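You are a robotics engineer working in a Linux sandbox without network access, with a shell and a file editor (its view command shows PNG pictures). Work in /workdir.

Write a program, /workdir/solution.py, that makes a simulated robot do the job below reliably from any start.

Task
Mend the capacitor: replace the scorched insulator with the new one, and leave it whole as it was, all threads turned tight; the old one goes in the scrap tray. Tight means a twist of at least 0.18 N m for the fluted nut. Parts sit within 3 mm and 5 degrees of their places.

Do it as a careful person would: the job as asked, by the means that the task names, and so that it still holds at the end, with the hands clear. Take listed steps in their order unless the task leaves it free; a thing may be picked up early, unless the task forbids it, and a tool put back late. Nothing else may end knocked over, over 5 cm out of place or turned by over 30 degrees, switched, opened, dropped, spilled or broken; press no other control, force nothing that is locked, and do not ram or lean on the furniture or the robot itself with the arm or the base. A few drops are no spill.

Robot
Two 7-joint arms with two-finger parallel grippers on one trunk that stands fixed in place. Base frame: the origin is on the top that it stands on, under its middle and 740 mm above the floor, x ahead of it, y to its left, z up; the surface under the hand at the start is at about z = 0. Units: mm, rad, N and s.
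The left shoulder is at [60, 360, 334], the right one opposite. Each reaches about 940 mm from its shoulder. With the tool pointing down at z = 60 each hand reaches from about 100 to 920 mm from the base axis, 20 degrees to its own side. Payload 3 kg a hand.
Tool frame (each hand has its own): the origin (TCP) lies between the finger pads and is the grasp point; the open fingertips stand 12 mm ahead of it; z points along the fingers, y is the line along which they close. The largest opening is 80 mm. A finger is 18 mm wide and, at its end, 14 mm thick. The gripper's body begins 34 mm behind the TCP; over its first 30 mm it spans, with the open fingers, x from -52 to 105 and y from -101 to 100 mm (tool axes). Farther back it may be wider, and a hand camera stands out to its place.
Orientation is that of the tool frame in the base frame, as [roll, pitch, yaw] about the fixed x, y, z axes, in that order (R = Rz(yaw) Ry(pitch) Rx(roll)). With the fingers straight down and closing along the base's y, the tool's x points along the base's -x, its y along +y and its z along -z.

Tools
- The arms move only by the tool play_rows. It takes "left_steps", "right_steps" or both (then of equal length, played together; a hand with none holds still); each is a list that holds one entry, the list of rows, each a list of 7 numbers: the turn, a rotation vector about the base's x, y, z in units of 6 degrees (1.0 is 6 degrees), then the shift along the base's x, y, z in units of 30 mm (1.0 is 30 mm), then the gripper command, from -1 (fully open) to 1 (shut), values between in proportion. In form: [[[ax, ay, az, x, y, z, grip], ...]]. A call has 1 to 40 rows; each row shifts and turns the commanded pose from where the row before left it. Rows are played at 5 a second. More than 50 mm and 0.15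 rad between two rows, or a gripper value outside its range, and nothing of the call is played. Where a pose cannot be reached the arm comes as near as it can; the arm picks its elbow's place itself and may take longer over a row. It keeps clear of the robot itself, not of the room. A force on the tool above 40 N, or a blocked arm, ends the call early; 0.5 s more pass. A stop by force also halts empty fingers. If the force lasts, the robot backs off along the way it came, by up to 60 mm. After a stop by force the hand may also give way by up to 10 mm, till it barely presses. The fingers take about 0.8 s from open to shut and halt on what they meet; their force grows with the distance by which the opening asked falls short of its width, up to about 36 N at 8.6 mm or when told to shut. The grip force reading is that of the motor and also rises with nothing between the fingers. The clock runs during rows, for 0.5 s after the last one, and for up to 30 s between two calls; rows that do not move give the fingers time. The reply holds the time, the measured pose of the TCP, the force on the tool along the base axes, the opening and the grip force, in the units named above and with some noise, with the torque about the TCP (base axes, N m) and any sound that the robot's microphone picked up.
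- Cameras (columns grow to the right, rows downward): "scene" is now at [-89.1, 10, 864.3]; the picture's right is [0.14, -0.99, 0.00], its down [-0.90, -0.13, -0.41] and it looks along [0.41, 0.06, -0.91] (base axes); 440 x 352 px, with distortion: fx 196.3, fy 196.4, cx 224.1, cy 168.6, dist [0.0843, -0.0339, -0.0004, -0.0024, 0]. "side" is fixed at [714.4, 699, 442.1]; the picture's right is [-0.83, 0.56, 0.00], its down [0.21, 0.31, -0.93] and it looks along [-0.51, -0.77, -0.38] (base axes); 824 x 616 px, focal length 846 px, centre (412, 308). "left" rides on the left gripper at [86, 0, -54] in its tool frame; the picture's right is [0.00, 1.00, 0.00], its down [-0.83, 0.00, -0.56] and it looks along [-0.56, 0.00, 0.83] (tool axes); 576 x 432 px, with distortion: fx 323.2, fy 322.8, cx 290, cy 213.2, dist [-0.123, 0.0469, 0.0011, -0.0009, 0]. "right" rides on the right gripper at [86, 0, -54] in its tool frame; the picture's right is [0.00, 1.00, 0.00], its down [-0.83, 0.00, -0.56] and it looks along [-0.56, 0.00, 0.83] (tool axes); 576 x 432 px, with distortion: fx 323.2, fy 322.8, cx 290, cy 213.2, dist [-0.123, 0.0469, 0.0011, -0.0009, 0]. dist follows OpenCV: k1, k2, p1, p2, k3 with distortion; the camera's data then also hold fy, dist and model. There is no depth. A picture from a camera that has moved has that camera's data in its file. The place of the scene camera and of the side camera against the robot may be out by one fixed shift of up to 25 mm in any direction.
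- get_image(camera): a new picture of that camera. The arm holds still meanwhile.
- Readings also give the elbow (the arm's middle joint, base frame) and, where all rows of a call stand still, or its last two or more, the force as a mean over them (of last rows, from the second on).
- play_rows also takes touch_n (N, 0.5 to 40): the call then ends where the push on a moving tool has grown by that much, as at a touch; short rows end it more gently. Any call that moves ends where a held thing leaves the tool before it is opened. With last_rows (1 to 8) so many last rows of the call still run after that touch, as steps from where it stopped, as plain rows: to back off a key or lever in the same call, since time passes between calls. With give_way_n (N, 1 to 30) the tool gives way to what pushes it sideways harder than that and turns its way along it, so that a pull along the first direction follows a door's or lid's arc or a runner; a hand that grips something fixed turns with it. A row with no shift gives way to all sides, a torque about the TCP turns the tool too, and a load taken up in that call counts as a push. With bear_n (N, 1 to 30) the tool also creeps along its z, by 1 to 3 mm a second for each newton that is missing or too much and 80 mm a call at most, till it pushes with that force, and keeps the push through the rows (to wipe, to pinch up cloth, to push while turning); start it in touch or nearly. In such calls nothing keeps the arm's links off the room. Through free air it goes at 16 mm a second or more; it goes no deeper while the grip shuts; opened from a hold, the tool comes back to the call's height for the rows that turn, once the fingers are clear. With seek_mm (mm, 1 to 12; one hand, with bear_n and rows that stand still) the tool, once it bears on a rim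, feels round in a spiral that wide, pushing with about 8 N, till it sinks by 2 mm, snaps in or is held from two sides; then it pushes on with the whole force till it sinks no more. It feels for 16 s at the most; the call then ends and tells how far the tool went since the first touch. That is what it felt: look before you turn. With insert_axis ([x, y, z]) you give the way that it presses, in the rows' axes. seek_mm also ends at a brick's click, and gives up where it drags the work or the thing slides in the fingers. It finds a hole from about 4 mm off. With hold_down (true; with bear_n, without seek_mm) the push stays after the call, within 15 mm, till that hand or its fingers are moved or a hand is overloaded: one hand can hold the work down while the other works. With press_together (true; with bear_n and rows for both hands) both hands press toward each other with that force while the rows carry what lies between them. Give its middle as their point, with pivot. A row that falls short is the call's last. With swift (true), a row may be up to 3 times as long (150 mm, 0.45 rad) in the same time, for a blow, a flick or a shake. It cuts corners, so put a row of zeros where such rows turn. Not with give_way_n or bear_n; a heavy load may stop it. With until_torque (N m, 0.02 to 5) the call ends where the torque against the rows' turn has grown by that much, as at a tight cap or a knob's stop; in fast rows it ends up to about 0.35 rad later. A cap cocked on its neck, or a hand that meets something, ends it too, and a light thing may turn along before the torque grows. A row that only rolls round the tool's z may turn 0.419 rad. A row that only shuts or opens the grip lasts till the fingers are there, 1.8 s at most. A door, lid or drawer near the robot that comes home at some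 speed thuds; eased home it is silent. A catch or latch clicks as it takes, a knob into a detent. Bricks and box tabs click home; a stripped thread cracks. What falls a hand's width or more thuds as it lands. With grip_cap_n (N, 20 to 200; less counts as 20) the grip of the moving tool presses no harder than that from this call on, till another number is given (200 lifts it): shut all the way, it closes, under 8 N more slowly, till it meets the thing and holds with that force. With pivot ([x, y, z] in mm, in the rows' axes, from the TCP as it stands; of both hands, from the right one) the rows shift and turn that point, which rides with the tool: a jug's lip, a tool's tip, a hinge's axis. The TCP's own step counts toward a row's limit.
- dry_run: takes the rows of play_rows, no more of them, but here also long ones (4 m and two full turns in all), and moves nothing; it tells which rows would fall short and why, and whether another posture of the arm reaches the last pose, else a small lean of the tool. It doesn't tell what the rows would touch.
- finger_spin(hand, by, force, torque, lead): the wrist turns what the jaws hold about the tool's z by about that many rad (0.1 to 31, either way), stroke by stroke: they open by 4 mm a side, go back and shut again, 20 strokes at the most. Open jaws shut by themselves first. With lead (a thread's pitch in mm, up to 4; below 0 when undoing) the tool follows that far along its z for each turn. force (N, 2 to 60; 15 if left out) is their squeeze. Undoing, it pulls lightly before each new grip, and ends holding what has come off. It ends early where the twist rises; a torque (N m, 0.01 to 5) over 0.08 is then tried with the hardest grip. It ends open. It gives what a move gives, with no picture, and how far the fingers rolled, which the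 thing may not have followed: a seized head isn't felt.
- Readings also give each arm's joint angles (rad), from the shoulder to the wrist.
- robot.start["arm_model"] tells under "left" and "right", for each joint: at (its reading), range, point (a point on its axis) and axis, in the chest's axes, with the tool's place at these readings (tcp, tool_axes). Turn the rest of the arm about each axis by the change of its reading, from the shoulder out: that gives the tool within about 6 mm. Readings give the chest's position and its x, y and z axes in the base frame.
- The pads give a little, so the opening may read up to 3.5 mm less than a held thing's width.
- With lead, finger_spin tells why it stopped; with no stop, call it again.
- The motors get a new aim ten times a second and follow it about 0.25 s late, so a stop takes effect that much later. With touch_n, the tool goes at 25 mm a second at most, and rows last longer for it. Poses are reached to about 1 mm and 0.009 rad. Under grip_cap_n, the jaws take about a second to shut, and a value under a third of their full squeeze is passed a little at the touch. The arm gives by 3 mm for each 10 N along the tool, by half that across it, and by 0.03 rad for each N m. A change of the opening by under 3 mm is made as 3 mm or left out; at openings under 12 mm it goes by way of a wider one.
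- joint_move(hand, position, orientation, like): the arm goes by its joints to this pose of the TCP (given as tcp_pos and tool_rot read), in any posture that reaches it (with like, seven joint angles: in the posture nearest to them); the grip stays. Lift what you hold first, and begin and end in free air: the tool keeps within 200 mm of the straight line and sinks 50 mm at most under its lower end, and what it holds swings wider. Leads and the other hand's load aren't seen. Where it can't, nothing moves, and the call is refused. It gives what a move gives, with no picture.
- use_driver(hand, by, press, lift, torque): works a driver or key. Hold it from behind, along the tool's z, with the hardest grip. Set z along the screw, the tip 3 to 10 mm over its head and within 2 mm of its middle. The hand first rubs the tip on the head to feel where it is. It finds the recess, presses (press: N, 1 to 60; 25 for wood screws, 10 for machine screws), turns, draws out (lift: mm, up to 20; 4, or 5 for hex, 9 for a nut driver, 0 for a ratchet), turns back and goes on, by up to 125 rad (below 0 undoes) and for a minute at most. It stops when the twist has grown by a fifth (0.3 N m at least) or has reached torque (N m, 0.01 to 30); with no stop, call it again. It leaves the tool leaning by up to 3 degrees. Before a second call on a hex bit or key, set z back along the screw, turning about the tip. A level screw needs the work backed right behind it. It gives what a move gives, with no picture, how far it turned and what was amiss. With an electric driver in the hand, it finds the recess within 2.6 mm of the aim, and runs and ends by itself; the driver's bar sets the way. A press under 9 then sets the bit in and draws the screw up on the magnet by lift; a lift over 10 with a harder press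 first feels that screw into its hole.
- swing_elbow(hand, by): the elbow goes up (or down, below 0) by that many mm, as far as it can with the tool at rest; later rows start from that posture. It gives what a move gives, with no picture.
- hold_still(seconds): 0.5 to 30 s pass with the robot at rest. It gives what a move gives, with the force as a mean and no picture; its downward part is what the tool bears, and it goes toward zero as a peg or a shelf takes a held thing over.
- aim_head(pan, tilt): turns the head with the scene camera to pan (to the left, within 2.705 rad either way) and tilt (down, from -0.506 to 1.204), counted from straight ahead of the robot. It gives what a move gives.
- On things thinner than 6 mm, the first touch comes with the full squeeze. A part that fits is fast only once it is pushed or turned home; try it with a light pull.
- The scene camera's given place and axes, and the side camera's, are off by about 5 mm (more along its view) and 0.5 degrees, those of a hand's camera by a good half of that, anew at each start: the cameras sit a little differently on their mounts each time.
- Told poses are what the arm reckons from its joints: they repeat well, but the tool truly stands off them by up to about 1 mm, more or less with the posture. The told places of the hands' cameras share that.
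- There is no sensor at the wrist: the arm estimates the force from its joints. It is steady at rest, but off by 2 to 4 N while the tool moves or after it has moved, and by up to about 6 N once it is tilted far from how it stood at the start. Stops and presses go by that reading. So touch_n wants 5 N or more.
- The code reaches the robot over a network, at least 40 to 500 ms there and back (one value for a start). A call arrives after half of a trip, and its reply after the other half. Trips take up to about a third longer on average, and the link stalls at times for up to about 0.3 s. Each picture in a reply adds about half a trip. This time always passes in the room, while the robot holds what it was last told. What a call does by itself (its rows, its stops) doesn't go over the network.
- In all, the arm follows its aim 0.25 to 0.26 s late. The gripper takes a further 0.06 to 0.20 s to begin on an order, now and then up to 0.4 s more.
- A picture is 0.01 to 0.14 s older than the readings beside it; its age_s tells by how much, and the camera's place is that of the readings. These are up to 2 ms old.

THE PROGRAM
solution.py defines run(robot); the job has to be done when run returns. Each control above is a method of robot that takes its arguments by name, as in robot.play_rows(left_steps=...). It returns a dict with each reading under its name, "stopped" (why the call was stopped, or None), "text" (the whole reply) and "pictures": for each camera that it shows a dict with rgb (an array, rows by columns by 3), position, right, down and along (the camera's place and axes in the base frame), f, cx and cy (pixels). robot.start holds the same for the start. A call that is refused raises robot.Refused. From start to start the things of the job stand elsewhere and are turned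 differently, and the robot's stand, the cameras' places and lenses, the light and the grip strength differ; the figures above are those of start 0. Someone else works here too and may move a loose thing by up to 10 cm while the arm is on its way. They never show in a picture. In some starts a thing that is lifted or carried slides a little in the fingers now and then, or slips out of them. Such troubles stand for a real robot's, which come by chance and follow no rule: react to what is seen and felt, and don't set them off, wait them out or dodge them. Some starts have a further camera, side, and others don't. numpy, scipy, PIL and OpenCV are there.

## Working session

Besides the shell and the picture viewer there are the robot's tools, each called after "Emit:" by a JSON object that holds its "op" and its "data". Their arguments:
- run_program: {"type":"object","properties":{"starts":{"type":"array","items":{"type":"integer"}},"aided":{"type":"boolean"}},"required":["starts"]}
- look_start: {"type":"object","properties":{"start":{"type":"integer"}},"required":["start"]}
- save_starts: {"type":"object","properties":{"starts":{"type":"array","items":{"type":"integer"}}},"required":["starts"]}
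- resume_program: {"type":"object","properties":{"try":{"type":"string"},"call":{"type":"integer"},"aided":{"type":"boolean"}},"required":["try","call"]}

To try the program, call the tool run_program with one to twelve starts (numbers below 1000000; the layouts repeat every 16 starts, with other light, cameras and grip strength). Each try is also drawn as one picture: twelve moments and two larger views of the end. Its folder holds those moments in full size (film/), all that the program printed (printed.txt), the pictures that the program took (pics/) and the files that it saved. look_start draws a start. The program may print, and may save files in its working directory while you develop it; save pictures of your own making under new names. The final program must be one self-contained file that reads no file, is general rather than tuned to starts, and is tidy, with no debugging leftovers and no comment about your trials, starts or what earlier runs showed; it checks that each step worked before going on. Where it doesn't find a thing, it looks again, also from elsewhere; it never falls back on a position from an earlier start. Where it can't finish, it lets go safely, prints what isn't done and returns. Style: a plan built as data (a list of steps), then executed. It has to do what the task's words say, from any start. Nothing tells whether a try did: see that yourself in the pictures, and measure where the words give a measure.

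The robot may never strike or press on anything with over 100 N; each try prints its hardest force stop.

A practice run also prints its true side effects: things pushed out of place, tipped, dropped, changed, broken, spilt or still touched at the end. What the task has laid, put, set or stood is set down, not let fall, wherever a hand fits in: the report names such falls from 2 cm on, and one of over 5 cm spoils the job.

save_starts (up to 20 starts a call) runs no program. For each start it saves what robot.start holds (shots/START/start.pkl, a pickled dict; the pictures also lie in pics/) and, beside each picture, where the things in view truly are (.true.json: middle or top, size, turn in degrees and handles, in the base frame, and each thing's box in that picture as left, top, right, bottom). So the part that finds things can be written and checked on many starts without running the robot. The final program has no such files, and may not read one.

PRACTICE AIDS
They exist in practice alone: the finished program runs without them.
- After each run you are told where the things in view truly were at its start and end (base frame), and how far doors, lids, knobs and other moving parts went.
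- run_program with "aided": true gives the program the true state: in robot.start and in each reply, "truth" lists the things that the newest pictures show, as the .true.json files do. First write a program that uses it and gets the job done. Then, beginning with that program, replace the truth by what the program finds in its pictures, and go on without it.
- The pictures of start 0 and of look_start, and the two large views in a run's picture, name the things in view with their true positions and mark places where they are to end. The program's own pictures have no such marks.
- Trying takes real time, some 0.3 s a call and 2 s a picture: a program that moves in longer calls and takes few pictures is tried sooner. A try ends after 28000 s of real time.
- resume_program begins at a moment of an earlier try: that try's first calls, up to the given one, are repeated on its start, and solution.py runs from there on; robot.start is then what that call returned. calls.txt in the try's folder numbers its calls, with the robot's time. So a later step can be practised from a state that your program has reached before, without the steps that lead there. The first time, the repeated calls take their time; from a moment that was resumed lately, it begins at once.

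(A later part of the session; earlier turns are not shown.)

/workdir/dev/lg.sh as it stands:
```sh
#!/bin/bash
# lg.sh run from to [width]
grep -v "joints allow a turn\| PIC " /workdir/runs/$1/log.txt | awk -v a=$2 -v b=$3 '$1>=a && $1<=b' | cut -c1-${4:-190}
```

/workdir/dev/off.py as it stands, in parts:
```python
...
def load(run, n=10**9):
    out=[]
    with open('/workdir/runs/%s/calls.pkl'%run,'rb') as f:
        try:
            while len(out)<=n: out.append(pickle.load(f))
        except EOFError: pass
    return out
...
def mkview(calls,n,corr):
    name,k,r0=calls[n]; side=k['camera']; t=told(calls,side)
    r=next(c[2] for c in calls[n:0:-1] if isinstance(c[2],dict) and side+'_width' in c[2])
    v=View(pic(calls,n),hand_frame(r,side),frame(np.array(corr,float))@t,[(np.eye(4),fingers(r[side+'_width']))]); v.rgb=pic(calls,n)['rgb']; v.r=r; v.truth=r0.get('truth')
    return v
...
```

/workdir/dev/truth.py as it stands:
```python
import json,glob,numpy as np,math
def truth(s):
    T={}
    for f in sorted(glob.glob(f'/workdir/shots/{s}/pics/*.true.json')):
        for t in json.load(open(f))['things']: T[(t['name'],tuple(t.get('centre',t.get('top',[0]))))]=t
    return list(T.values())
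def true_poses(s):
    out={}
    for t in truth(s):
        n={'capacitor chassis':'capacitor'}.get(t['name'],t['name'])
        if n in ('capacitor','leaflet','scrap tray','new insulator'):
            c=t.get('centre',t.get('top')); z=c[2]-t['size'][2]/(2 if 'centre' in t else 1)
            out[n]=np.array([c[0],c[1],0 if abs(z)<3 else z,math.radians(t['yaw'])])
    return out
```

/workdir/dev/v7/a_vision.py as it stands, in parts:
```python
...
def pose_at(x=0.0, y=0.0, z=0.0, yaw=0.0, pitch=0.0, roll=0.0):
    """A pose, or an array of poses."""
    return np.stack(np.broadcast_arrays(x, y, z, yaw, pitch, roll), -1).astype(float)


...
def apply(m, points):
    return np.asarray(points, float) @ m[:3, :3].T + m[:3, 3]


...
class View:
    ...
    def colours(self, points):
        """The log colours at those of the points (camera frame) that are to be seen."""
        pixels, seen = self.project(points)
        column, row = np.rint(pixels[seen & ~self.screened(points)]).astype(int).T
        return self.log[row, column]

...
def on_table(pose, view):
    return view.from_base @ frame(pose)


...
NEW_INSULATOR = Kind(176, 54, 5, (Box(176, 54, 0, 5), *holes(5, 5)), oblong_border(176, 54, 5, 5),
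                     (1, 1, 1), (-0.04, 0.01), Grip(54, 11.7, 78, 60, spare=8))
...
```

View /workdir/runs/032_start58/pics/506_right.png

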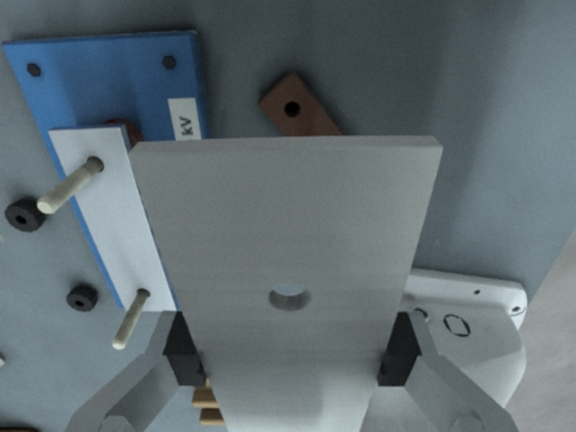

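```bash
cd /workdir; for s in 49 50 55 57; do echo "== $s"; cut -c1-170 runs/032_start$s/printed.txt; done; grep -n "SETBACK\|INJECTED\|UNEXPECTED\|push(\|nudge(" runs/032_start50/log.txt | cut -c1-200 | head -70
```

```text
== 49
take off second nut: the second nut slipped out of the fingers
take off second nut: the right arm was stopped: stopped in row 6 (right hand): the arm was blocked (arm near the robot's body); the commanded pose is now the measured one
put on first nut: the first nut slipped out of the fingers
put on first nut: the first nut stuck 7 mm above its seat
put on first nut: the first nut did not find the studs
put on first nut: the first nut slipped out of the fingers
put on second nut: the second nut slipped out of the fingers
The capacitor is mended and the scorched insulator lies in the scrap tray.
calls 865 clock 1166 real 1767
== 50
take off first nut: the first nut slipped out of the fingers
scrap scorched insulator: the scorched insulator slipped out of the fingers
scrap scorched insulator: the scorched insulator slipped out of the fingers
scrap scorched insulator: the scorched insulator slipped out of the fingers
scrap scorched insulator: the scorched insulator slipped out of the fingers
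scrap scorched insulator: the scorched insulator slipped out of the fingers
scrap scorched insulator: the hand has no way to grip the scorched insulator
scrap scorched insulator: the hand has no way to grip the scorched insulator
scrap scorched insulator: the hand has no way to grip the scorched insulator
Not done: scrap scorched insulator; put on new insulator; put on terminal plate; put on clamp bridge; put on first nut; screw tight first nut; put on second nut; screw ti
calls 681 clock 973 real 1207
== 55
put on clamp bridge: the clamp bridge slipped out of the fingers
put on clamp bridge: the clamp bridge slipped out of the fingers
screw tight first nut: the first nut did not come tight
The capacitor is mended and the scorched insulator lies in the scrap tray.
calls 927 clock 1532 real 2346
== 57
take off clamp bridge: the clamp bridge slipped out of the fingers
take off clamp bridge: the hand has no way to grip the clamp bridge
take off clamp bridge: the hand has no way to grip the clamp bridge
take off clamp bridge: the hand has no way to grip the clamp bridge
take off terminal plate: the terminal plate slipped out of the fingers
put on new insulator: the new insulator slipped out of the fingers
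put on terminal plate: the terminal plate slipped out of the fingers
The capacitor is mended and the scorched insulator lies in the scrap tray.
calls 1267 clock 2120 real 2525
128: 135  190.2   INJECTED DROP first nut at [116.4, 124.9, 13.2] w 24.1
130: 137  195.4   SETBACK the first nut slipped out of the fingers
152: 155  219.4 nudge(first nut)
240: 258  373.9 nudge(clamp bridge)
268: 285  408.8 nudge(terminal plate)
297: 312  443.1  nudge(scorched insulator)
322: 338  471.1  INJECTED DROP scorched insulator at [226.3, -82.9, 133.6] w 0.0
324: 340  477.0  SETBACK the scorched insulator slipped out of the fingers
330: 345  480.4   UNEXPECTED new insulator [139.0, -102.0, 25.0] yaw -88.0 tilt 0 was [133. -87.  25.]
345: 355  496.0  nudge(scorched insulator)
370: 378  528.0  UNEXPECTED scrap tray [289.0, -101.0, 149.0] yaw -114.0 tilt 4 was [ 313. -100.   43.]
376: 382  531.2   UNEXPECTED scrap tray [264.0, -107.0, 259.0] yaw -124.0 tilt 4 was [ 289. -101.  149.]
379: 384  531.2   INJECTED DROP scorched insulator at [347.7, 9.1, 260.4] w 0.0
381: 386  540.4   SETBACK the scorched insulator slipped out of the fingers
387: 391  544.4   UNEXPECTED clamp bridge [156.0, -30.0, 5.0] yaw -58.0 tilt 0 was [200.  28.   5.]
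388: 391  544.4   UNEXPECTED scorched insulator [348.0, -25.0, 3.0] yaw 1.0 tilt 0 was [187. -75. 249.]
389: 391  544.4   UNEXPECTED scrap tray [336.0, 51.0, 40.0] yaw -3.0 tilt 27 was [ 264. -107.  259.]
435: 433  609.9  nudge(scorched insulator)
454: 450  634.8  UNEXPECTED new insulator [138.0, -103.0, 49.0] yaw -88.0 tilt 0 was [ 139. -102.   25.]
461: 455  641.4    UNEXPECTED new insulator [583.0, -224.0, 57.0] yaw -75.0 tilt 0 was [ 138. -103.   49.]
467: 461  650.9  nudge(scorched insulator)
472: 467  655.2   UNEXPECTED new insulator [584.0, -224.0, 3.0] yaw -76.0 tilt 0 was [ 583. -224.   57.]
486: 480  672.1  UNEXPECTED new insulator [584.0, -224.0, 28.0] yaw -76.0 tilt 0 was [ 584. -224.    3.]
493: 486  677.2  UNEXPECTED new insulator [402.0, -166.0, 139.0] yaw -113.0 tilt 0 was [ 584. -224.   28.]
499: 490  680.4   UNEXPECTED new insulator [417.0, -182.0, 250.0] yaw -106.0 tilt 0 was [ 402. -166.  139.]
502: 492  680.4   INJECTED DROP scorched insulator at [394.4, -205.0, 260.4] w 0.0
504: 494  689.7   SETBACK the scorched insulator slipped out of the fingers
510: 499  693.7   UNEXPECTED new insulator [394.0, -205.0, 3.0] yaw 14.0 tilt 0 was [ 417. -182.  250.]
523: 509  710.9  nudge(scorched insulator)
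541: 526  733.7  UNEXPECTED new insulator [394.0, -204.0, 27.0] yaw 14.0 tilt 0 was [ 394. -205.    3.]
547: 531  737.1  INJECTED DROP scorched insulator at [403.8, -164.6, 150.0] w 0.0
549: 533  743.6  SETBACK the scorched insulator slipped out of the fingers
555: 538  746.8   UNEXPECTED new insulator [399.0, -168.0, 3.0] yaw 70.0 tilt 0 was [ 394. -204.   27.]
570: 548  763.4  nudge(scorched insulator)
576: 558  790.3   push([-37.7 -103.3 0.0 0.000]) -> None at [390.8 -160.6 18.9 -0.348 -0.197 -0.000] F [1.6, -0.8, 1.1]
594: 575  811.2  nudge(scorched insulator)
599: 583  840.3   push([-37.8 -103.3 0.0 0.000]) -> None at [402.1 -165.8 17.4 1.220 -0.199 0.002] F [0.4, 0.2, 0.7]
606: 592  851.0    UNEXPECTED new insulator [366.0, -258.0, 3.0] yaw 70.0 tilt 0 was [ 399. -168.    3.]
620: 602  867.5  nudge(scorched insulator)
639: 620  893.6  UNEXPECTED new insulator [366.0, -257.0, 27.0] yaw 70.0 tilt 0 was [ 366. -258.    3.]
646: 626  898.4  UNEXPECTED new insulator [406.0, -156.0, 140.0] yaw 66.0 tilt 0 was [ 366. -257.   27.]
652: 630  901.6   UNEXPECTED new insulator [405.0, -190.0, 249.0] yaw 64.0 tilt 0 was [ 406. -156.  140.]
658: 635  908.9   UNEXPECTED new insulator [363.0, -218.0, 249.0] yaw -176.0 tilt 0 was [ 405. -190.  249.]
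664: 640  919.6   UNEXPECTED new insulator [374.0, 11.0, 249.0] yaw -46.0 tilt 0 was [ 363. -218.  249.]
670: 644  923.7    UNEXPECTED new insulator [320.0, 120.0, 389.0] yaw -37.0 tilt 0 was [374.  11. 249.]
674: 648  927.0    UNEXPECTED new insulator [380.0, -45.0, 389.0] yaw 3.0 tilt 0 was [320. 120. 389.]
676: 650  927.0    INJECTED DROP scorched insulator at [316.5, -169.7, 399.9] w 0.0
678: 652  934.9    SETBACK the scorched insulator slipped out of the fingers
684: 657  940.3   UNEXPECTED new insulator [317.0, -159.0, 3.0] yaw 83.0 tilt 0 was [380. -45. 389.]
697: 667  958.8  nudge(scorched insulator)
704: 671  964.9   SETBACK the hand has no way to grip the scorched insulator
707: 671  964.9  nudge(scorched insulator)
714: 675  967.9   SETBACK the hand has no way to grip the scorched insulator
717: 675  967.9  nudge(scorched insulator)
724: 679  970.6   SETBACK the hand has no way to grip the scorched insulator
```

```bash
cd /workdir; bash dev/lg.sh 032_start50 336 456 230 | grep -v "choose\|settle\|dry:" | head -100
```

```text
 336  471.1  recognise(scrap tray,(view)) -> True 0.82[316.6 -100.7 0.2 -1.982] TRUE d=[2.6 0.3] dz=-0 dyaw=-1 tilt=0
 337  471.1 set_down([317.1 -99.1 16.0 1.159 0.001 -0.001],4.00,gap=7)
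 338  471.1  INJECTED DROP scorched insulator at [226.3, -82.9, 133.6] w 0.0
 340  477.0  SETBACK the scorched insulator slipped out of the fingers
 340  477.0 recover()
 341  478.4  track_down(scorched insulator)
 344  480.4   travel([209.9 -107.5 220.0 0.983]) -> None at [210.6 -107.4 219.9 0.983 0.002 -0.004] q [1.24, -0.67, -0.26, 2.99, -0.22, 0.82, 0.21]
 345  480.4   UNEXPECTED new insulator [139.0, -102.0, 25.0] yaw -88.0 tilt 0 was [133. -87.  25.]
 345  480.4   LOST TRUTH scorched insulator [([233.0, -85.0, 8.0], -112.0, 3)]
 349  487.3   JOINT_MOVE {} [] [271.3, -85.3, 219.9] 65.7 [1.035, -0.447, -0.133, 2.843, -0.091, 0.744, -2.1]
 349  487.3   travel([271.5 -85.2 220.0 3.083]) -> None at [271.3 -85.3 219.9 3.083 0.002 0.004] q [1.03, -0.45, -0.13, 2.84, -0.09, 0.74, -2.1]
 350  487.3   LOST TRUTH scorched insulator [([233.0, -85.0, 8.0], -112.0, 3)]
 354  496.0   JOINT_MOVE {} [] [188.0, -60.0, 220.1] 65.7 [1.058, -0.527, 0.127, 2.906, 0.098, 0.759, 1.627]
 354  496.0   travel([187.7 -59.9 220.0 -0.528]) -> None at [188.0 -60.0 220.1 -0.531 0.004 0.002] q [1.06, -0.53, 0.13, 2.91, 0.1, 0.76, 1.63]
 355  496.0   LOST TRUTH scorched insulator [([233.0, -85.0, 8.0], -112.0, 3)]
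 355  496.0   fallen_pose(scorched insulator,(view,view,view)) -> [233.4 -83.9 5.8 -1.957 0.058 -0.007] 0.90[139.5 -101.6 23.0 -1.543 -0.003 -0.005] 0.84[233.4 -83.9 5.8 -1.957 0.058 -0.007]
 355  496.0   note_if_mounted(scorched insulator) -> None mounted False fell True TRUE d=[0.4 1.1] dz=0 dyaw=-0 tilt=3
 355  496.0 fetch(scorched insulator)
 355  496.0  nudge(scorched insulator)
 355  496.0  approach(scorched insulator)
 359  504.1   travel([233.1 -84.5 112.3 1.185 -0.058 0.000]) -> None at [232.9 -84.7 112.4 1.185 -0.063 0.002] q [1.25, -0.15, -0.29, 3.0, -0.12, 0.23, -0.1]
 360  504.1   recognise(scorched insulator,(view)) -> True 0.93[233.4 -83.7 5.3 -1.957 0.058 -0.007] TRUE d=[0.4 1.3] dz=-0 dyaw=-0 tilt=3
 362  508.6   feel(56.85) -> False at [233.2 -84.4 56.5 1.185 -0.063 0.004] F [0.4, -0.1, 0.2]
 363  508.6   recognise(scorched insulator,(view)) -> True 0.98[233.2 -83.6 5.2 -1.956 0.058 -0.007] TRUE d=[0.2 1.4] dz=-0 dyaw=-0 tilt=3
 365  511.7   feel(22.73) -> False at [232.6 -83.7 22.6 1.185 -0.063 0.004] F [0.6, -0.2, 1.5]
 366  513.1   feel(16.73,pace=2) -> False at [232.8 -84.0 16.5 1.185 -0.063 0.004] F [0.8, 0.1, 1.5]
 367  514.1  feel(7.73,pace=1.50,force=6.50) -> True at [233.1 -84.2 16.4 1.185 -0.063 0.002] F [1.3, -0.5, 2.6]
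 367  514.1  touch_down(16.73) -> -0.33 
 369  520.8  lift_off(scorched insulator)
 369  520.8   take_up(scorched insulator) -> None hold [-0.4 -0.0 -12.2 -3.142 -0.003 0.000] w 56.3 f 44.3
 370  522.8   feel(42.20,pace=4,force=12) -> False at [232.6 -83.4 42.2 1.184 -0.061 0.003] F [1.2, 0.1, -1.0]
 371  522.8  check_hold(view) -> True 0.76[-2.1 0.9 -10.5 -3.137 -0.017 0.002] hold [-2.1 0.9 -10.5 -3.137 -0.017 0.002] TRUE d=[ 0.2 -0.4] dz=1 dyaw=0 tilt=3
 371  522.8 aim_at(scrap tray,<bound method Handling.tray_places of <<run_path>.Job object at 0x7facf1d5b770>>)
 375  525.0  feel(52.38,force=12) -> False at [232.9 -83.9 52.6 1.186 -0.061 0.001] F [1.2, -0.6, -1.5]
 377  528.0  travel([210.5 -81.1 150.0 1.155]) -> None at [210.3 -81.9 149.6 1.152 -0.000 0.002] q [1.43, -0.35, -0.44, 2.98, -0.3, 0.5, 0.13]
 378  528.0  UNEXPECTED scrap tray [289.0, -101.0, 149.0] yaw -114.0 tilt 4 was [ 313. -100.   43.]
 378  528.0  recognise(scrap tray,(view)) -> False 0.39[204.8 -122.5 0.9 -3.515] 0.25[310.3 -94.5 0.2 -1.985] TRUE d=[27.6  0.3] dz=-131 dyaw=0 tilt=4
 378  528.0  hunt(scrap tray)
 381  531.2   travel([189.2 -74.7 260.0 0.975]) -> None at [188.9 -75.1 259.3 0.976 0.002 0.002] q [1.41, -0.69, -0.29, 2.88, -0.22, 0.94, 0.34]
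 382  531.2   UNEXPECTED scrap tray [264.0, -107.0, 259.0] yaw -124.0 tilt 4 was [ 289. -101.  149.]
 382  531.2   recognise(scrap tray,(view),reach=200) -> False 0.40[330.7 -148.9 0.0 -2.117] 0.40[375.3 -75.6 0.0 -2.118] TRUE d=[52.6  6.3] dz=-241 dyaw=10 tilt=4
 384  531.2   INJECTED DROP scorched insulator at [347.7, 9.1, 260.4] w 0.0
 386  540.4   SETBACK the scorched insulator slipped out of the fingers
 386  540.4 recover()
 387  541.8  track_down(scorched insulator)
 390  544.4   travel([467.0 -16.3 220.0 2.942]) -> None at [467.1 -16.9 236.6 2.941 -0.005 0.006] q [1.83, 0.19, -1.15, 2.23, 0.23, 0.86, -2.4]
 391  544.4   UNEXPECTED clamp bridge [156.0, -30.0, 5.0] yaw -58.0 tilt 0 was [200.  28.   5.]
 391  544.4   UNEXPECTED scorched insulator [348.0, -25.0, 3.0] yaw 1.0 tilt 0 was [187. -75. 249.]
 391  544.4   UNEXPECTED scrap tray [336.0, 51.0, 40.0] yaw -3.0 tilt 27 was [ 264. -107.  259.]
 391  544.4   LOST TRUTH scorched insulator [([348.0, -25.0, 3.0], 1.0, 0)]
 394  548.2   travel([395.7 101.8 220.0 4.256]) -> None at [396.1 101.4 219.8 4.257 -0.002 0.002] q [1.69, 0.28, -0.78, 2.1, 0.26, 0.85, -3.49]
 395  548.2   LOST TRUTH scorched insulator [([348.0, -25.0, 3.0], 1.0, 0)]
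 399  557.1   travel([296.1 -82.9 220.0 1.038]) -> None at [296.0 -83.6 219.8 1.044 -0.002 0.002] q [1.26, -0.42, -0.44, 2.79, -0.25, 0.75, 0.0]
 400  557.1   LOST TRUTH scorched insulator [([348.0, -25.0, 3.0], 1.0, 0)]
 400  557.1   recognise(capacitor,(view,view,view)) -> True 0.60[275.7 158.4 0.2 -0.549] 0.44[276.5 163.9 -1.4 -0.553] TRUE d=[0.7 0.4] dz=0 dyaw=1 tilt=0
 400  557.1   fallen_pose(scorched insulator,(view,view,view)) -> None 0.54[289.2 179.1 22.2 -0.540 0.014 1.551] 0.50[287.0 173.4 24.2 -0.546 0.027 1.489]
 400  557.1   survey(scorched insulator)
 404  569.5    travel([298.8 121.4 400.0 2.030]) -> None at [298.8 121.4 400.3 2.035 -0.003 0.000] q [1.55, -0.08, -0.43, 1.98, -0.03, 1.23, -0.9]
 405  569.5    LOST TRUTH scorched insulator [([348.0, -25.0, 3.0], 1.0, 0)]
 409  575.4    JOINT_MOVE {} [] [336.8, -169.6, 399.3] 66.2 [0.503, -0.716, 0.082, 2.548, 0.054, 1.309, -1.079]
 409  575.4    travel([336.5 -169.8 400.0 1.630]) -> None at [336.8 -169.6 399.3 1.629 0.002 -0.002] q [0.5, -0.72, 0.08, 2.55, 0.05, 1.31, -1.08]
 410  575.4    LOST TRUTH scorched insulator [([348.0, -25.0, 3.0], 1.0, 0)]
 414  580.9    JOINT_MOVE {} [] [372.5, -65.0, 399.6] 66.2 [0.723, -0.401, 0.03, 2.311, 0.01, 1.234, 0.517]
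 414  580.9    travel([372.9 -65.1 400.0 0.230]) -> None at [372.5 -65.0 399.6 0.231 0.002 -0.002] q [0.72, -0.4, 0.03, 2.31, 0.01, 1.23, 0.52]
 415  580.9    LOST TRUTH scorched insulator [([348.0, -25.0, 3.0], 1.0, 0)]
 418  584.0    travel([301.9 109.8 400.0 -0.470]) -> None at [302.0 109.4 400.3 -0.472] q [0.75, -0.11, 0.33, 2.01, 0.04, 1.23, 1.54]
 419  584.0    LOST TRUTH scorched insulator [([348.0, -25.0, 3.0], 1.0, 0)]
 419  584.0    recognise(scorched insulator,(view,view,view,view),reach=420) -> True 0.88[139.1 -102.3 20.6 -1.542] 0.48[346.1 -30.5 11.6 -3.127] TRUE d=[-208.9  -77.3] dz=20 dyaw=-89 tilt=0
 422  593.1   travel([186.2 -96.5 220.0 2.942]) -> None at [186.0 -96.8 220.2 2.946 -0.002 0.004] q [1.26, -0.67, -0.17, 3.0, -0.15, 0.82, -1.72]
 427  599.0   JOINT_MOVE {} [] [141.7, -57.0, 220.0] 66.2 [1.321, -0.574, -0.016, 2.943, -0.014, 0.768, -3.327]
 427  599.0   travel([142.0 -57.4 220.0 4.649]) -> None at [141.7 -57.0 220.0 4.645 0.003 0.004] q [1.32, -0.57, -0.02, 2.94, -0.01, 0.77, -3.33]
 432  609.9   JOINT_MOVE {} [] [84.5, -70.2, 220.0] 66.2 [1.613, -0.674, -0.155, 3.002, -0.134, 0.815, 1.326]
 432  609.9   travel([84.3 -70.0 220.0 0.253]) -> None at [84.5 -70.2 220.0 0.255 -0.000 -0.002] q [1.61, -0.67, -0.16, 3.0, -0.13, 0.82, 1.33]
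 433  609.9   fallen_pose(scorched insulator,(view,view,view)) -> [139.4 -101.6 22.8 -1.543] 0.86[139.4 -101.6 22.8 -1.543 -0.003 -0.004] 0.44[198.6 -37.6 26.5 -3.090 0.042 0.066]
 433  609.9   note_if_mounted(scorched insulator) -> None mounted False fell True TRUE d=[-208.6  -76.6] dz=22 dyaw=-89 tilt=0
 433  609.9 fetch(scorched insulator)
 433  609.9  nudge(scorched insulator)
 433  609.9  approach(scorched insulator)
 438  619.1   JOINT_MOVE {} [] [139.8, -101.3, 131.3] 78.3 [1.248, -0.288, 0.059, 2.969, -0.089, 0.7, -0.22]
 438  619.1   travel([139.4 -101.6 131.3 1.598 0.250 0.000]) -> None at [139.8 -101.3 131.3 1.599 0.249 -0.002] q [1.25, -0.29, 0.06, 2.97, -0.09, 0.7, -0.22]
 439  619.1   recognise(scorched insulator,(view)) -> True 0.89[139.0 -101.4 22.7 -1.544] TRUE d=[-209.   -76.4] dz=22 dyaw=-89 tilt=0
 441  623.6   feel(76.28) -> False at [138.4 -101.1 76.0 1.599 0.249 -0.004] F [0.3, 0.5, 0.0]
 442  623.6   recognise(scorched insulator,(view)) -> True 0.96[138.8 -101.4 22.5 -1.543] TRUE d=[-209.2  -76.4] dz=22 dyaw=-89 tilt=0
 444  626.7   feel(42.03) -> False at [138.5 -101.3 41.5 1.601 0.249 -0.002] F [0.5, -1.0, 0.1]
 445  628.1   feel(36.03,pace=2) -> False at [138.5 -101.3 35.8 1.599 0.249 -0.002] F [0.9, -0.2, 0.1]
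 446  630.1  feel(27.03,pace=1.50,force=6.50) -> False at [138.5 -101.3 26.0 1.601 0.250 -0.003] F [0.5, 0.3, -0.3]
 446  630.1  touch_down(36.03) -> -10.03 
 448  632.8  lift_off(scorched insulator)
 448  632.8   take_up(scorched insulator) -> None hold [0.9 -0.0 -3.8 -3.142 0.249 -0.000] w 53.5 f 44.4
 449  634.8   feel(51.80,pace=4,force=12) -> False at [138.6 -101.9 50.9 1.599 0.249 -0.002] F [1.5, -0.2, -1.1]
 450  634.8  UNEXPECTED new insulator [138.0, -103.0, 49.0] yaw -88.0 tilt 0 was [ 139. -102.   25.]
 450  634.8  check_hold(view) -> True 0.96[0.7 -0.1 -4.1 -3.143 0.248 -0.000] hold [0.7 -0.1 -4.1 -3.143 0.248 -0.000] TRUE d=[-209.3  -77.2] dz=46 dyaw=-89 tilt=0
 450  634.8  lay_aside(scorched insulator)
 451  634.8   set_down([583.8 -223.7 13.8 1.826 0.248 0.000],0.00)
 454  641.4    travel([583.8 -223.7 43.8 1.826 0.248 0.000]) -> None at [583.7 -223.8 58.3 1.826 0.248 -0.000] q [0.5, 0.49, -0.21, 2.22, -0.33, 0.48, -1.22]
 455  641.4    UNEXPECTED new insulator [583.0, -224.0, 57.0] yaw -75.0 tilt 0 was [ 138. -103.   49.]
 455  641.4    check_hold(view) -> True 0.98[0.8 -0.1 -4.2 -3.143 0.247 -0.002] hold [0.8 -0.1 -4.2 -3.143 0.247 -0.002] TRUE d=[ 235.9 -199.1] dz=54 dyaw=-76 tilt=0
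 456  643.9    feel(20.85) -> False at [583.8 -224.2 19.8 1.826 0.248 -0.000] F [-0.1, -0.1, -1.0]
```

```bash
cd /workdir; cat dev/t23.py | head -60; cat dev/ed.py; grep -h "take_up(" runs/03[02]_*/log.txt | sed 's/.*take_up(\([^)]*\)).* w \([0-9.]*\) f.*/\1 \2/' | sort | uniq -c; grep -h " stroke(" runs/03[02]_*/log.txt | sed 's/.* w \([0-9.]*\) e.*/\1/' | sort -n | uniq -c
```

```text
"""Fits of fallen parts on the recorded track_down pictures."""
exec(open('/workdir/dev/t10.py').read().split("if __name__")[0])
NM={"capacitor":"capacitor chassis","first nut":"fluted nut","second nut":"fluted nut"}
def cases(run):
    log=open(f'/workdir/runs/{run}/log.txt',errors='ignore').read(); L=log.split('\n')
    if 'track_down(' not in log: return
    corr=[float(v) for v in re.search(r'\n *(\d+) .*-> None [\d.]+\[([^\]]*)\].* cam ',log).group(2).split()][-6:]
    calls=load(run); seen=set()
    for i,l in enumerate(L):
        if 'track_down(' not in l: continue
        name=l.split('track_down(')[1][:-1]; n0=int(l.split()[0])
        ns=[n for n in range(n0+1,min(n0+40,len(calls))) if calls[n][0]=='get_image'][:3]
        job=Job(Fake(calls[0])); job.arm.doubt=1.0; last={}
        for n in range(1,ns[-1]+1):
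            if calls[n][0]=='get_image':
                for t in calls[n][2].get('truth') or []:
                    if 'centre' in t: last[t['name']]=t
        T=[t for n in ns for t in calls[n][2].get('truth') or [] if 'centre' in t]
        tp=lambda t,k: pose_at(*t['centre'][:2],t['centre'][2]-k.height/2,math.radians(t['yaw']))
        cap=[x for x in L[:i+14] if 'recognise(capacitor' in x and 'True' in x][-1]
        job.capacitor.pose=pose_at(*[float(v) for v in re.search(r'\[([^\]]*)\]',cap.split('True')[1]).group(1).split()[:4]])
        part=job.things[name]
        for q in job.things.values():
            if q is job.capacitor: continue
            c=[t for t in T+[last.get(NM.get(q.name,q.name))] if t and t['name']==NM.get(q.name,q.name)]
            q.mounted=bool(q.seat) and q is not part and any(np.linalg.norm(tp(t,q.kind)[:3]-job.seat_of(q)[:3])<4 for t in c)
            if c and not q.mounted and q.kind is not NUT: q.pose=tp(c[0],q.kind)
        if job.tray.pose is None: job.tray.pose=pose_at(900,900)
        r=next(c[2] for c in calls[n0:0:-1] if isinstance(c[2],dict) and 'right_tcp_pos' in c[2])
        part.pose=pose_at(*r['right_tcp_pos']); part.lost=part.fell=True
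        c=[t for t in T if t['name']==NM.get(name,name)]
        t=min(c,key=lambda t:np.hypot(*(np.array(t['centre'][:2])-part.pose[:2]))+100*(part.kind is NUT and t['centre'][2]==76)) if c else None
        for q in job.things.values():
            if q.kind is NUT and part.kind is NUT and q is not part and not q.mounted:
                c=[u for u in T if u['name']=='fluted nut' and u['centre']!=t['centre'] and u['centre'][2]<30]
                if c: q.pose=tp(c[0],NUT)
        if (name,str(t and t['centre'])) in seen: continue
        seen.add((name,str(t and t['centre'])))
        yield run,n0,job,part,[mkview(calls,n,corr) for n in ns],t
def one(run):
    o=[]
    for run,n0,job,part,views,t in cases(run):
        t0=time.time(); p=job.fallen_pose(part,views)
        if p is None: o.append('%s %d %s NONE true %s'%(run,n0,part.name,t and (t['centre'],t.get('tilt')))); continue
        part.pose=p; job.note_if_mounted(part); m=frame(p); c=apply(m,[0,0,part.kind.height/2])
        e=c-t['centre'] if t else np.zeros(3); tilt=math.degrees(math.acos(m[2,2])); tt=min(t['tilt'],180-t['tilt']) if t else -1; tilt=min(tilt,180-tilt)
        bad=np.abs(e).max()>2.2 or abs(tilt-tt)>3
        o.append('%s %d %s z%.0f e%s tilt %.0f/%s %s%s %.0fs'%(run[1:3]+run[9:],n0,part.name[:9],c[2],np.round(e,1),tilt,t and t['tilt'],'M'*part.mounted,' BAD'*int(bad),time.time()-t0) if bad or tt>2 or part.mounted else '.')
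    return o
if __name__=='__main__':
    from multiprocessing import Pool
    runs=sys.argv[1:] or [p.split('/')[-2] for p in sorted(glob.glob('/workdir/runs/02[789]*/calls.pkl'))]
    with Pool(2) as P: R=sum(P.map(one,runs,1),[])
    print('\n'.join(r for r in R if r!='.')); print(R.count('.'),'plain ok')
def sub(f,a,b,n=1):
    p='/workdir/'+f if '/' in f else '/workdir/src/'+f; s=open(p).read()
    assert s.count(a)==n,(f,a,s.count(a)); open(p,'w').write(s.replace(a,b))
def between(f,a,b,new):
    p='/workdir/'+f if '/' in f else '/workdir/src/'+f; s=open(p).read()
    assert s.count(a)==1,(f,a,s.count(a)); i=s.index(a); j=s.index(b,i+1) if b else len(s)
    open(p,'w').write(s[:i]+new+s[j:])
      2 capacitor 27.5
      3 capacitor 27.6
      2 clamp bridge 27.2
      1 clamp bridge 27.3
      2 clamp bridge 27.4
      9 clamp bridge 27.5
      9 clamp bridge 27.6
      1 clamp bridge 27.8
      3 first nut 24.1
      3 first nut 24.2
      4 first nut 24.3
      6 first nut 24.4
      1 first nut 24.5
      4 first nut 24.6
      4 first nut 24.7
      1 first nut 24.8
      1 first nut 24.9
      1 first nut 25.8
      1 new insulator 53.1
      2 new insulator 53.3
      6 new insulator 53.4
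      5 new insulator 53.5
      1 new insulator 53.6
      4 scorched insulator 53.1
      1 scorched insulator 53.3
      4 scorched insulator 53.4
      5 scorched insulator 53.5
      1 scorched insulator 53.6
      1 scorched insulator 56.3
      1 second nut 23.9
      2 second nut 24.1
      3 second nut 24.2
      2 second nut 24.3
      4 second nut 24.4
      2 second nut 24.5
      6 second nut 24.6
      3 second nut 24.7
      1 second nut 24.8
      1 second nut 24.9
      1 terminal plate 13.5
      5 terminal plate 13.6
      2 terminal plate 13.7
      5 terminal plate 13.8
      1 terminal plate 13.9
      7 terminal plate 14.0
      1 terminal plate 14.1
     49 24.1
     44 24.2
     39 24.3
     38 24.4
     24 24.5
     63 24.6
     37 24.7
     16 24.8
      9 24.9
```

```bash
cd /workdir; head -40 dev/t10.py; ls runs | sed 's/_start.*//' | uniq -c | tail -15; du -sh runs; df -h /workdir | tail -1; nproc
```

```text
"""Replays the recorded surveys of old runs against the current sources."""
exec(open('/workdir/dev/off.py').read()); exec(open('/workdir/dev/truth.py').read())
import time,os
np.set_printoptions(suppress=True,linewidth=200,precision=2)
class Fake:
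    class Refused(Exception): pass
    def __init__(s,start): s.start=start
    def dry_run(s,**k): return dict(text='')
def err(job,T):
    return ' '.join('%s %.1f/%.1f/%.0f'%(n[:3],distance(t.pose,T[n]),t.pose[2]-T[n][2],math.degrees(wrap(t.pose[3]-T[n][3],math.pi))) for n,t in job.things.items() if t.pose is not None and n in T)
def surveys(run,jobs=None):
    calls=load(run,75); s=int(run.split('start')[1])%16; T=true_poses(s)
    log=open(f'/workdir/runs/{run}/log.txt').read()
    m=re.search(r'\n *(\d+) .*-> None [\d.]+\[([^\]]*)\].* cam ',log); ncal=int(m.group(1)) if m else 999; corr=[float(v) for v in m.group(2).split()][-6:] if m else None
    ns=[n for n in range(1,len(calls)) if calls[n][0]=='get_image' and mkview(calls,n,np.zeros(6)).hand[2,3]>390]
    out=[]
    for i in range(0,len(ns)-3,4):
        g=ns[i:i+4]; late=g[0]>ncal
        job=Job(Fake(calls[0])); views=[mkview(calls,n,corr if late else np.zeros(6)) for n in g]
        job.arm.doubt=1.0 if late else 8.0
        job.look_at=lambda *a,it=iter(views),**k: next(it); t0=time.time()
        try: job.survey(*[job.things[n] for n in ('leaflet','capacitor','scrap tray','new insulator')[:4 if late else 2]]); r='ok'
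        except Setback as e: r=str(e)
        out.append('%s %s %s | %s %.0fs'%(run,g[0],r,err(job,T),time.time()-t0))
        if late and r=='ok': pickle.dump(dict(bare=job.bare,start=calls[0],poses={n:t.pose for n,t in job.things.items()}),open(f'/workdir/dev/bench{s}.pkl','wb'))
    return out
if __name__=='__main__':
    from multiprocessing import Pool
    runs=sys.argv[1:] or [p.split('/')[-2] for p in sorted(glob.glob('/workdir/runs/01[6-9]*/calls.pkl')) if '017' not in p]
    with Pool(2) as P:
        for o in P.imap(surveys,runs): print('\n'.join(o),flush=True)
      6 018
     12 019
      1 020
      1 021
      2 022
      2 023
     12 024
      1 025
      1 026
     10 027
     12 028
     12 029
     12 030
      1 031
     12 032
5.0G	runs
/dev/vda        252G  6.5G   75G   8% /
2
```

```bash
cd /workdir; cat dev/off.py; cat > dev/t26.py <<'EOF'
"""Hues of the two insulators at their true poses."""
exec(open('/workdir/dev/t10.py').read().split("if __name__")[0])
def one(run):
    try: calls=load(run)
    except Exception as e: return []
    out=[]
    for n in range(1,len(calls)):
        if calls[n][0]!='get_image' or not isinstance(calls[n][2],dict): continue
        T=[t for t in calls[n][2].get('truth') or [] if 'centre' in t and 'insulator' in t['name'] and (t.get('tilt') or 0)<5]
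        if not T: continue
        v=mkview(calls,n,np.zeros(6))
        for t in T:
            if t['centre'][2]>40: continue
            k=NEW_INSULATOR; pose=pose_at(*t['centre'][:2],t['centre'][2]-2.5,math.radians(t['yaw']))
            rim=np.column_stack([k.border[:,:2]-7*k.border[:,2:4],k.border[:,5]])
            c=v.colours(apply(on_table(pose,v),rim))
            if len(c)<0.8*len(rim): continue
            r,g,b=np.median(c,0)
            out.append((run,n,t['name'][:3],r-g,b-g,g,v.hand[2,3]))
    return out
if __name__=='__main__':
    from multiprocessing import Pool
    runs=[p.split('/')[-2] for p in sorted(glob.glob('/workdir/runs/0[23]*/calls.pkl')) if p.split('/')[-2][:3] in ('024','027','028','029','032')]
    with Pool(2) as P: R=sum(P.map(one,runs,1),[])
    pickle.dump(R,open('/workdir/dev/hues.pkl','wb')); print(len(R))
EOF
OMP_NUM_THREADS=1 timeout 570 python3 dev/t26.py
```

```text
"""Offline helpers: load a run's calls and the current sources."""
import pickle, cv2, numpy as np, glob, sys
for _f in sorted(glob.glob('/workdir/src/[a-z]_*.py')): exec(compile(open(_f).read(), _f, 'exec'))
def load(run, n=10**9):
    out=[]
    with open('/workdir/runs/%s/calls.pkl'%run,'rb') as f:
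        try:
            while len(out)<=n: out.append(pickle.load(f))
        except EOFError: pass
    return out
def pic(calls,n):
    name,k,r=calls[n]; c=k['camera']; p=r['pictures'][c]
    return dict(p,rgb=cv2.imdecode(p['rgb'],1))
def told(calls,side='right'):
    s=calls[0]; return inverse(hand_frame(s,side))@camera_frame(s['pictures'][side])
def mkview(calls,n,corr):
    name,k,r0=calls[n]; side=k['camera']; t=told(calls,side)
    r=next(c[2] for c in calls[n:0:-1] if isinstance(c[2],dict) and side+'_width' in c[2])
    v=View(pic(calls,n),hand_frame(r,side),frame(np.array(corr,float))@t,[(np.eye(4),fingers(r[side+'_width']))]); v.rgb=pic(calls,n)['rgb']; v.r=r; v.truth=r0.get('truth')
    return v
def draw(v,items,scale=3,crop=None):
    im=cv2.resize(v.rgb[...,::-1],None,fx=scale,fy=scale,interpolation=cv2.INTER_CUBIC).copy()
    for solids,tocam,col in items:
        _,px,_=v.outline(solids,tocam)
        for p in px: cv2.circle(im,tuple(np.int32(np.round((p+0.5)*scale-0.5))),1,col,-1)
    if crop: im=im[crop[1]*scale:crop[3]*scale,crop[0]*scale:crop[2]*scale]
    return im
1482
```

```bash
cd /workdir; python3 - <<'EOF'
import pickle,numpy as np,collections
R=pickle.load(open('dev/hues.pkl','rb'))
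D=collections.defaultdict(lambda:collections.defaultdict(list))
for run,n,k,rg,bg,g,z in R: D[run][k].append((rg,bg,g))
for run in sorted(D):
    s=run[1:3]+run[9:]
    for k in ('new','sco'):
        a=np.array(D[run][k])
        if len(a): 
            d=a[:,0]-a[:,1]
            s+=' | %s n%2d r-b %5.2f %5.2f %5.2f  g %.1f-%.1f'%(k,len(a),d.min(),np.median(d),d.max(),a[:,2].min(),a[:,2].max())
    print(s)
EOF
```

```text
240 | new n 9 r-b -0.07 -0.06 -0.06  g 5.0-5.4 | sco n 2 r-b  0.25  0.25  0.25  g 5.0-5.0
2410 | new n 2 r-b -0.10 -0.10 -0.10  g 5.3-5.4
2411 | new n 7 r-b -0.05 -0.05 -0.05  g 5.3-5.5
2412 | new n 2 r-b  0.00  0.00  0.00  g 5.3-5.5
2413 | new n12 r-b -0.11 -0.10 -0.09  g 5.2-5.5 | sco n 2 r-b  0.15  0.15  0.15  g 5.0-5.0
2414 | new n10 r-b -0.13 -0.06  0.20  g 4.4-5.4 | sco n 6 r-b  0.26  0.35  0.43  g 4.4-5.0
2415 | new n 2 r-b -0.10 -0.10 -0.10  g 5.3-5.4
242 | new n 7 r-b -0.09 -0.08  0.17  g 4.8-5.3 | sco n 4 r-b  0.24  0.25  0.28  g 4.5-5.0
243 | new n10 r-b -0.08 -0.07 -0.07  g 5.1-5.5 | sco n 2 r-b  0.20  0.20  0.20  g 5.1-5.1
244 | new n10 r-b -0.08 -0.07  0.12  g 4.9-5.5 | sco n 2 r-b  0.23  0.23  0.23  g 5.1-5.1
245 | new n13 r-b -0.03 -0.02 -0.02  g 5.1-5.5 | sco n 4 r-b  0.25  0.25  0.26  g 4.9-5.1
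247 | new n 8 r-b -0.00  0.00  0.00  g 5.3-5.5 | sco n 3 r-b  0.26  0.33  0.33  g 5.1-5.2
271 | new n 8 r-b -0.02 -0.01  0.01  g 5.1-5.5 | sco n 2 r-b  0.25  0.25  0.25  g 5.0-5.0
2710 | new n 5 r-b -0.10 -0.10 -0.09  g 5.2-5.5 | sco n 3 r-b  0.16  0.17  0.17  g 5.0-5.0
2711 | new n 7 r-b -0.10 -0.05  0.27  g 4.4-5.5 | sco n 2 r-b  0.26  0.26  0.27  g 5.0-5.1
2712 | new n10 r-b -0.00  0.00  0.25  g 4.6-5.5 | sco n 4 r-b  0.28  0.29  0.31  g 4.7-5.1
2713 | new n12 r-b -0.12 -0.11 -0.09  g 5.2-5.5 | sco n 2 r-b  0.16  0.16  0.16  g 5.0-5.0
2714 | new n 9 r-b -0.07 -0.06  0.18  g 4.4-5.5 | sco n 2 r-b  0.25  0.25  0.25  g 5.0-5.1
2715 | new n 8 r-b -0.11 -0.10 -0.10  g 5.1-5.5 | sco n 2 r-b  0.19  0.20  0.20  g 5.0-5.1
274 | new n 9 r-b -0.08 -0.07  0.12  g 4.8-5.5 | sco n 2 r-b  0.22  0.22  0.23  g 5.0-5.1
275 | new n16 r-b -0.03 -0.02 -0.01  g 5.1-5.5 | sco n 3 r-b  0.25  0.26  0.27  g 4.9-5.0
279 | new n10 r-b -0.07 -0.05  0.24  g 4.5-5.5 | sco n 2 r-b  0.26  0.26  0.27  g 5.0-5.0
2816 | new n 9 r-b -0.04 -0.03 -0.03  g 5.0-5.4 | sco n 2 r-b  0.27  0.27  0.27  g 4.9-4.9
2818 | new n 6 r-b -0.09 -0.08 -0.07  g 5.2-5.5 | sco n12 r-b  0.15  0.19  0.40  g 4.6-5.3
2819 | new n 9 r-b -0.03 -0.02 -0.01  g 4.9-5.5 | sco n 5 r-b  0.27  0.33  0.34  g 4.9-5.1
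2820 | new n10 r-b -0.03 -0.01  0.19  g 4.8-5.6 | sco n 4 r-b  0.22  0.25  0.27  g 5.0-5.2
2821 | new n 9 r-b -0.03 -0.02 -0.02  g 5.2-5.5 | sco n 4 r-b  0.18  0.26  0.29  g 5.0-5.2
2822 | new n10 r-b -0.06 -0.06  0.15  g 4.7-5.5 | sco n 2 r-b  0.24  0.25  0.25  g 4.9-5.1
2823 | new n 8 r-b -0.06 -0.06 -0.05  g 5.3-5.5 | sco n 2 r-b  0.21  0.21  0.21  g 5.0-5.1
2824 | new n 7 r-b -0.05 -0.04 -0.03  g 5.0-5.5 | sco n 2 r-b  0.25  0.25  0.25  g 5.0-5.0
2826 | new n 7 r-b -0.06 -0.05 -0.05  g 5.3-5.5 | sco n 3 r-b  0.21  0.22  0.23  g 5.1-5.2
2827 | new n 8 r-b -0.06 -0.05  0.29  g 4.6-5.5 | sco n 3 r-b  0.26  0.26  0.28  g 4.9-5.0
2828 | new n 9 r-b -0.10 -0.09  0.16  g 4.5-5.4 | sco n 4 r-b  0.19  0.22  0.85  g 3.9-5.0
2831 | new n 8 r-b -0.07 -0.03 -0.03  g 5.0-5.5 | sco n 3 r-b  0.22  0.23  0.32  g 4.6-5.0
2932 | new n 9 r-b -0.05 -0.03 -0.01  g 5.2-5.5 | sco n 8 r-b  0.23  0.30  0.33  g 4.8-5.1
2933 | new n 8 r-b -0.04 -0.02 -0.01  g 5.1-5.6 | sco n 8 r-b  0.27  0.30  0.49  g 4.9-5.2
2934 | new n 6 r-b -0.05 -0.05 -0.04  g 5.2-5.5
2935 | new n19 r-b -0.01  0.00  0.02  g 5.0-5.6 | sco n 2 r-b  0.29  0.29  0.30  g 5.1-5.1
2936 | new n 7 r-b -0.09 -0.09 -0.07  g 5.1-5.5
2937 | new n 6 r-b  0.01  0.01  0.03  g 5.0-5.5
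2939 | new n27 r-b -0.05 -0.04 -0.02  g 5.1-5.5 | sco n 6 r-b  0.18  0.25  0.28  g 5.0-5.2
2940 | new n 3 r-b -0.08 -0.06 -0.06  g 5.2-5.4
2941 | new n15 r-b -0.02 -0.00  0.00  g 5.2-5.4
2942 | new n 3 r-b -0.13 -0.06 -0.06  g 4.8-5.4
2945 | new n25 r-b -0.02 -0.01  0.00  g 5.2-5.6
2946 | new n15 r-b -0.08 -0.08 -0.06  g 5.1-5.5
3248 | new n 6 r-b -0.03 -0.02 -0.02  g 5.3-5.4
3249 | new n12 r-b -0.04 -0.02 -0.01  g 5.2-5.6 | sco n 4 r-b  0.25  0.27  0.82  g 4.5-5.1
3250 | new n37 r-b -0.00  0.01  0.03  g 4.9-5.4 | sco n28 r-b -0.00  0.30  1.05  g 3.9-5.3
3251 | new n29 r-b  0.02  0.04  0.06  g 5.1-5.5 | sco n10 r-b  0.25  0.27  0.30  g 4.9-5.1
3252 | new n20 r-b -0.09 -0.09  0.09  g 5.3-5.6
3253 | new n 9 r-b -0.04 -0.03 -0.02  g 4.9-5.5 | sco n23 r-b  0.21  0.27  0.54  g 4.6-4.9
3255 | new n 9 r-b -0.09 -0.08 -0.07  g 5.3-5.4 | sco n 7 r-b  0.17  0.19  0.20  g 4.9-5.3
3256 | new n 6 r-b -0.01 -0.01 -0.01  g 4.9-5.3 | sco n 4 r-b  0.26  0.26  0.33  g 4.9-5.0
3257 | new n17 r-b  0.05  0.05  0.06  g 5.0-5.4
3258 | new n14 r-b -0.08 -0.08 -0.08  g 5.2-5.5 | sco n 2 r-b  0.23  0.23  0.24  g 5.0-5.0
3259 | new n 3 r-b -0.04 -0.04 -0.04  g 5.4-5.4
3261 | new n20 r-b -0.07 -0.06  0.00  g 5.2-5.6 | sco n 7 r-b  0.21  0.26  0.39  g 4.8-5.2
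```

```bash
cd /workdir; python3 - <<'EOF'
import pickle,numpy as np
R=pickle.load(open('dev/hues.pkl','rb'))
H={'new':(-0.04,0.01),'sco':(0.06,-0.19)}
for lo in (0.4,0.7,0.85,1.0):
  for kind in H:
    sh=np.outer(np.linspace(lo if kind=='sco' else 0.4,1.3,10),H[kind])
    o=[]
    for true in H:
        a=np.array([(r[3],r[4]) for r in R if r[2]==true and r[5]>4.95])
        o.append('%s %.3f'%(true,(np.linalg.norm(a[:,None]-sh,axis=2).min(1)<0.11).mean()))
    print(lo,'as',kind,o)
EOF
n=$(grep -n "arm was blocked" runs/032_start49/log.txt | head -1 | cut -d: -f1); sed -n "$((n-14)),$((n+14))p" runs/032_start49/log.txt | grep -v " PIC " | cut -c1-330
```

```text
0.4 as new ['new 1.000', 'sco 0.017']
0.4 as sco ['new 0.608', 'sco 0.965']
0.7 as new ['new 1.000', 'sco 0.017']
0.7 as sco ['new 0.031', 'sco 0.948']
0.85 as new ['new 1.000', 'sco 0.017']
0.85 as sco ['new 0.002', 'sco 0.948']
1.0 as new ['new 1.000', 'sco 0.017']
1.0 as sco ['new 0.000', 'sco 0.948']
 237  340.1  recognise(second nut,(view)) -> True 0.85[170.5 35.5 0.9 3.320] TRUE d=[ 0.5 -0.5] dz=1 dyaw=0 tilt=0
 239  344.5  feel(54.00) -> False at [170.5 35.4 54.1 2.184 -0.002 0.004] F [-1.4, -1.7, 0.8]
 240  344.5  UNEXPECTED fluted nut [118.0, -12.0, 7.0] yaw -101.0 tilt 0 was [170.  36.   7.]
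 240  344.5  recognise(second nut,(view)) -> True 0.90[117.6 -12.9 0.0 3.320] 0.57[133.5 -17.5 14.0 3.320] TRUE d=[-0.4 -0.9] dz=0 dyaw=0 tilt=0
 241  344.5  choose(arr(3852, 6),arr(3852,),grip the second nut) -> [117.6 -12.9 14.0 2.436] cheapest 10
 245  349.2  travel([117.6 -12.9 109.0 2.436]) -> None at [117.5 -13.2 108.9 2.437 -0.000 -0.006] q [1.71, -0.06, -0.32, 2.88, -0.07, 0.32, -0.98]
 246  349.2  recognise(second nut,(view)) -> True 0.76[117.6 -12.3 0.0 3.320] TRUE d=[-0.4 -0.3] dz=0 dyaw=0 tilt=0
 248  353.6  feel(54.00) -> False at [117.8 -12.0 53.5 2.437 -0.000 -0.006] F [-2.0, -1.2, 0.9]
 249  353.6  recognise(second nut,(view)) -> True 0.83[117.7 -12.3 0.0 3.320] TRUE d=[-0.3 -0.3] dz=0 dyaw=0 tilt=0
 250  354.6  settle([117.7 -12.3 54.0 2.436]) -> None e [0.1 0.2 -0.4 0.000 -0.000 -0.006] trim [0.0 0.0 0.0 0.000]
 251  356.2  PLAY_ROWS {'touch_n': 8.0} ["right joints allow a turn about the tool's z of: [0.0, -1.571]", 'stops so far: 1', "stopped in row 6 (right hand): the arm was blocked (arm near the robot's body); the commanded pose is now the measured one"] [117.8, -12.6, 34.6] 39.0 [1.604, 0.257, -0.105, 2.82, 0.358, 0.066, -1.29]
 251  356.2  SETBACK the right arm was stopped: stopped in row 6 (right hand): the arm was blocked (arm near the robot's body); the commanded pose is now the measured one
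 251  356.2 recover()
 252  357.6 nudge(second nut)
 252  357.6 approach(second nut)
 253  357.6  choose(arr(3852, 6),arr(3852,),grip the second nut) -> [117.7 -12.3 14.0 2.436] cheapest 10
 256  360.3  travel([117.7 -12.3 109.0 2.436]) -> None at [118.2 -12.6 109.1 2.437 -0.000 0.004] q [1.77, -0.06, -0.38, 2.88, -0.06, 0.33, -0.99]
 257  360.3  recognise(second nut,(view)) -> True 0.81[117.6 -12.2 0.0 3.320] TRUE d=[-0.4 -0.2] dz=0 dyaw=0 tilt=0
 259  364.6  feel(54.00) -> False at [118.0 -12.2 53.5 2.435 -0.000 0.004] F [-1.4, -0.3, 0.6]
 260  364.6  recognise(second nut,(view)) -> True 0.81[117.9 -12.4 0.0 3.320] TRUE d=[-0.1 -0.4] dz=0 dyaw=0 tilt=0
 261  365.6  settle([117.9 -12.4 54.0 2.436]) -> None e [0.1 0.1 -0.4 -0.002 -0.000 0.004] trim [0.0 0.0 0.0 0.000]
 262  367.9  feel(20.00) -> False at [117.7 -12.0 19.6 2.435 -0.000 0.004] F [-0.4, -1.2, -0.1]
 263  369.3  feel(14.00,pace=2) -> False at [117.7 -12.7 13.6 2.435 -0.000 0.006] F [-0.6, -2.2, -0.8]
```

```bash
cd /workdir; n=$(grep -n "did not come tight" runs/032_start55/log.txt | head -1 | cut -d: -f1); sed -n "$((n-75)),$((n+40))p" runs/032_start55/log.txt | grep "FINGER_SPIN\|measure_lift\|SETBACK\|=====\|stroke" | sed "s/'hand': 'right', //; s/'force': 30, //; s/, 'lead': 1.25//" | cut -c1-300
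```

```text
sed: invalid option -- '7'
Usage: sed [OPTION]... {script-only-if-no-other-script} [input-file]...

  -n, --quiet, --silent
                 suppress automatic printing of pattern space
      --debug
                 annotate program execution
  -e script, --expression=script
                 add the script to the commands to be executed
  -f script-file, --file=script-file
                 add the contents of script-file to the commands to be executed
  --follow-symlinks
                 follow symlinks when processing in place
  -i[SUFFIX], --in-place[=SUFFIX]
                 edit files in place (makes backup if SUFFIX supplied)
  -l N, --line-length=N
                 specify the desired line-wrap length for the 'l' command
  --posix
                 disable all GNU extensions.
  -E, -r, --regexp-extended
                 use extended regular expressions in the script
                 (for portability use POSIX -E).
  -s, --separate
                 consider files as separate rather than as a single,
                 continuous long stream.
      --sandbox
                 operate in sandbox mode (disable e/r/w commands).
  -u, --unbuffered
                 load minimal amounts of data from the input files and flush
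                 the output buffers more often
  -z, --null-data
                 separate lines by NUL characters
      --help     display this help and exit
      --version  output version information and exit

If no -e, --expression, -f, or --file option is given, then the first
non-option argument is taken as the sed script to interpret.  All
remaining arguments are names of input files; if no input files are
specified, then the standard input is read.

GNU sed home page: <https://www.gnu.org/software/sed/>.
General help using GNU software: <https://www.gnu.org/gethelp/>.
```

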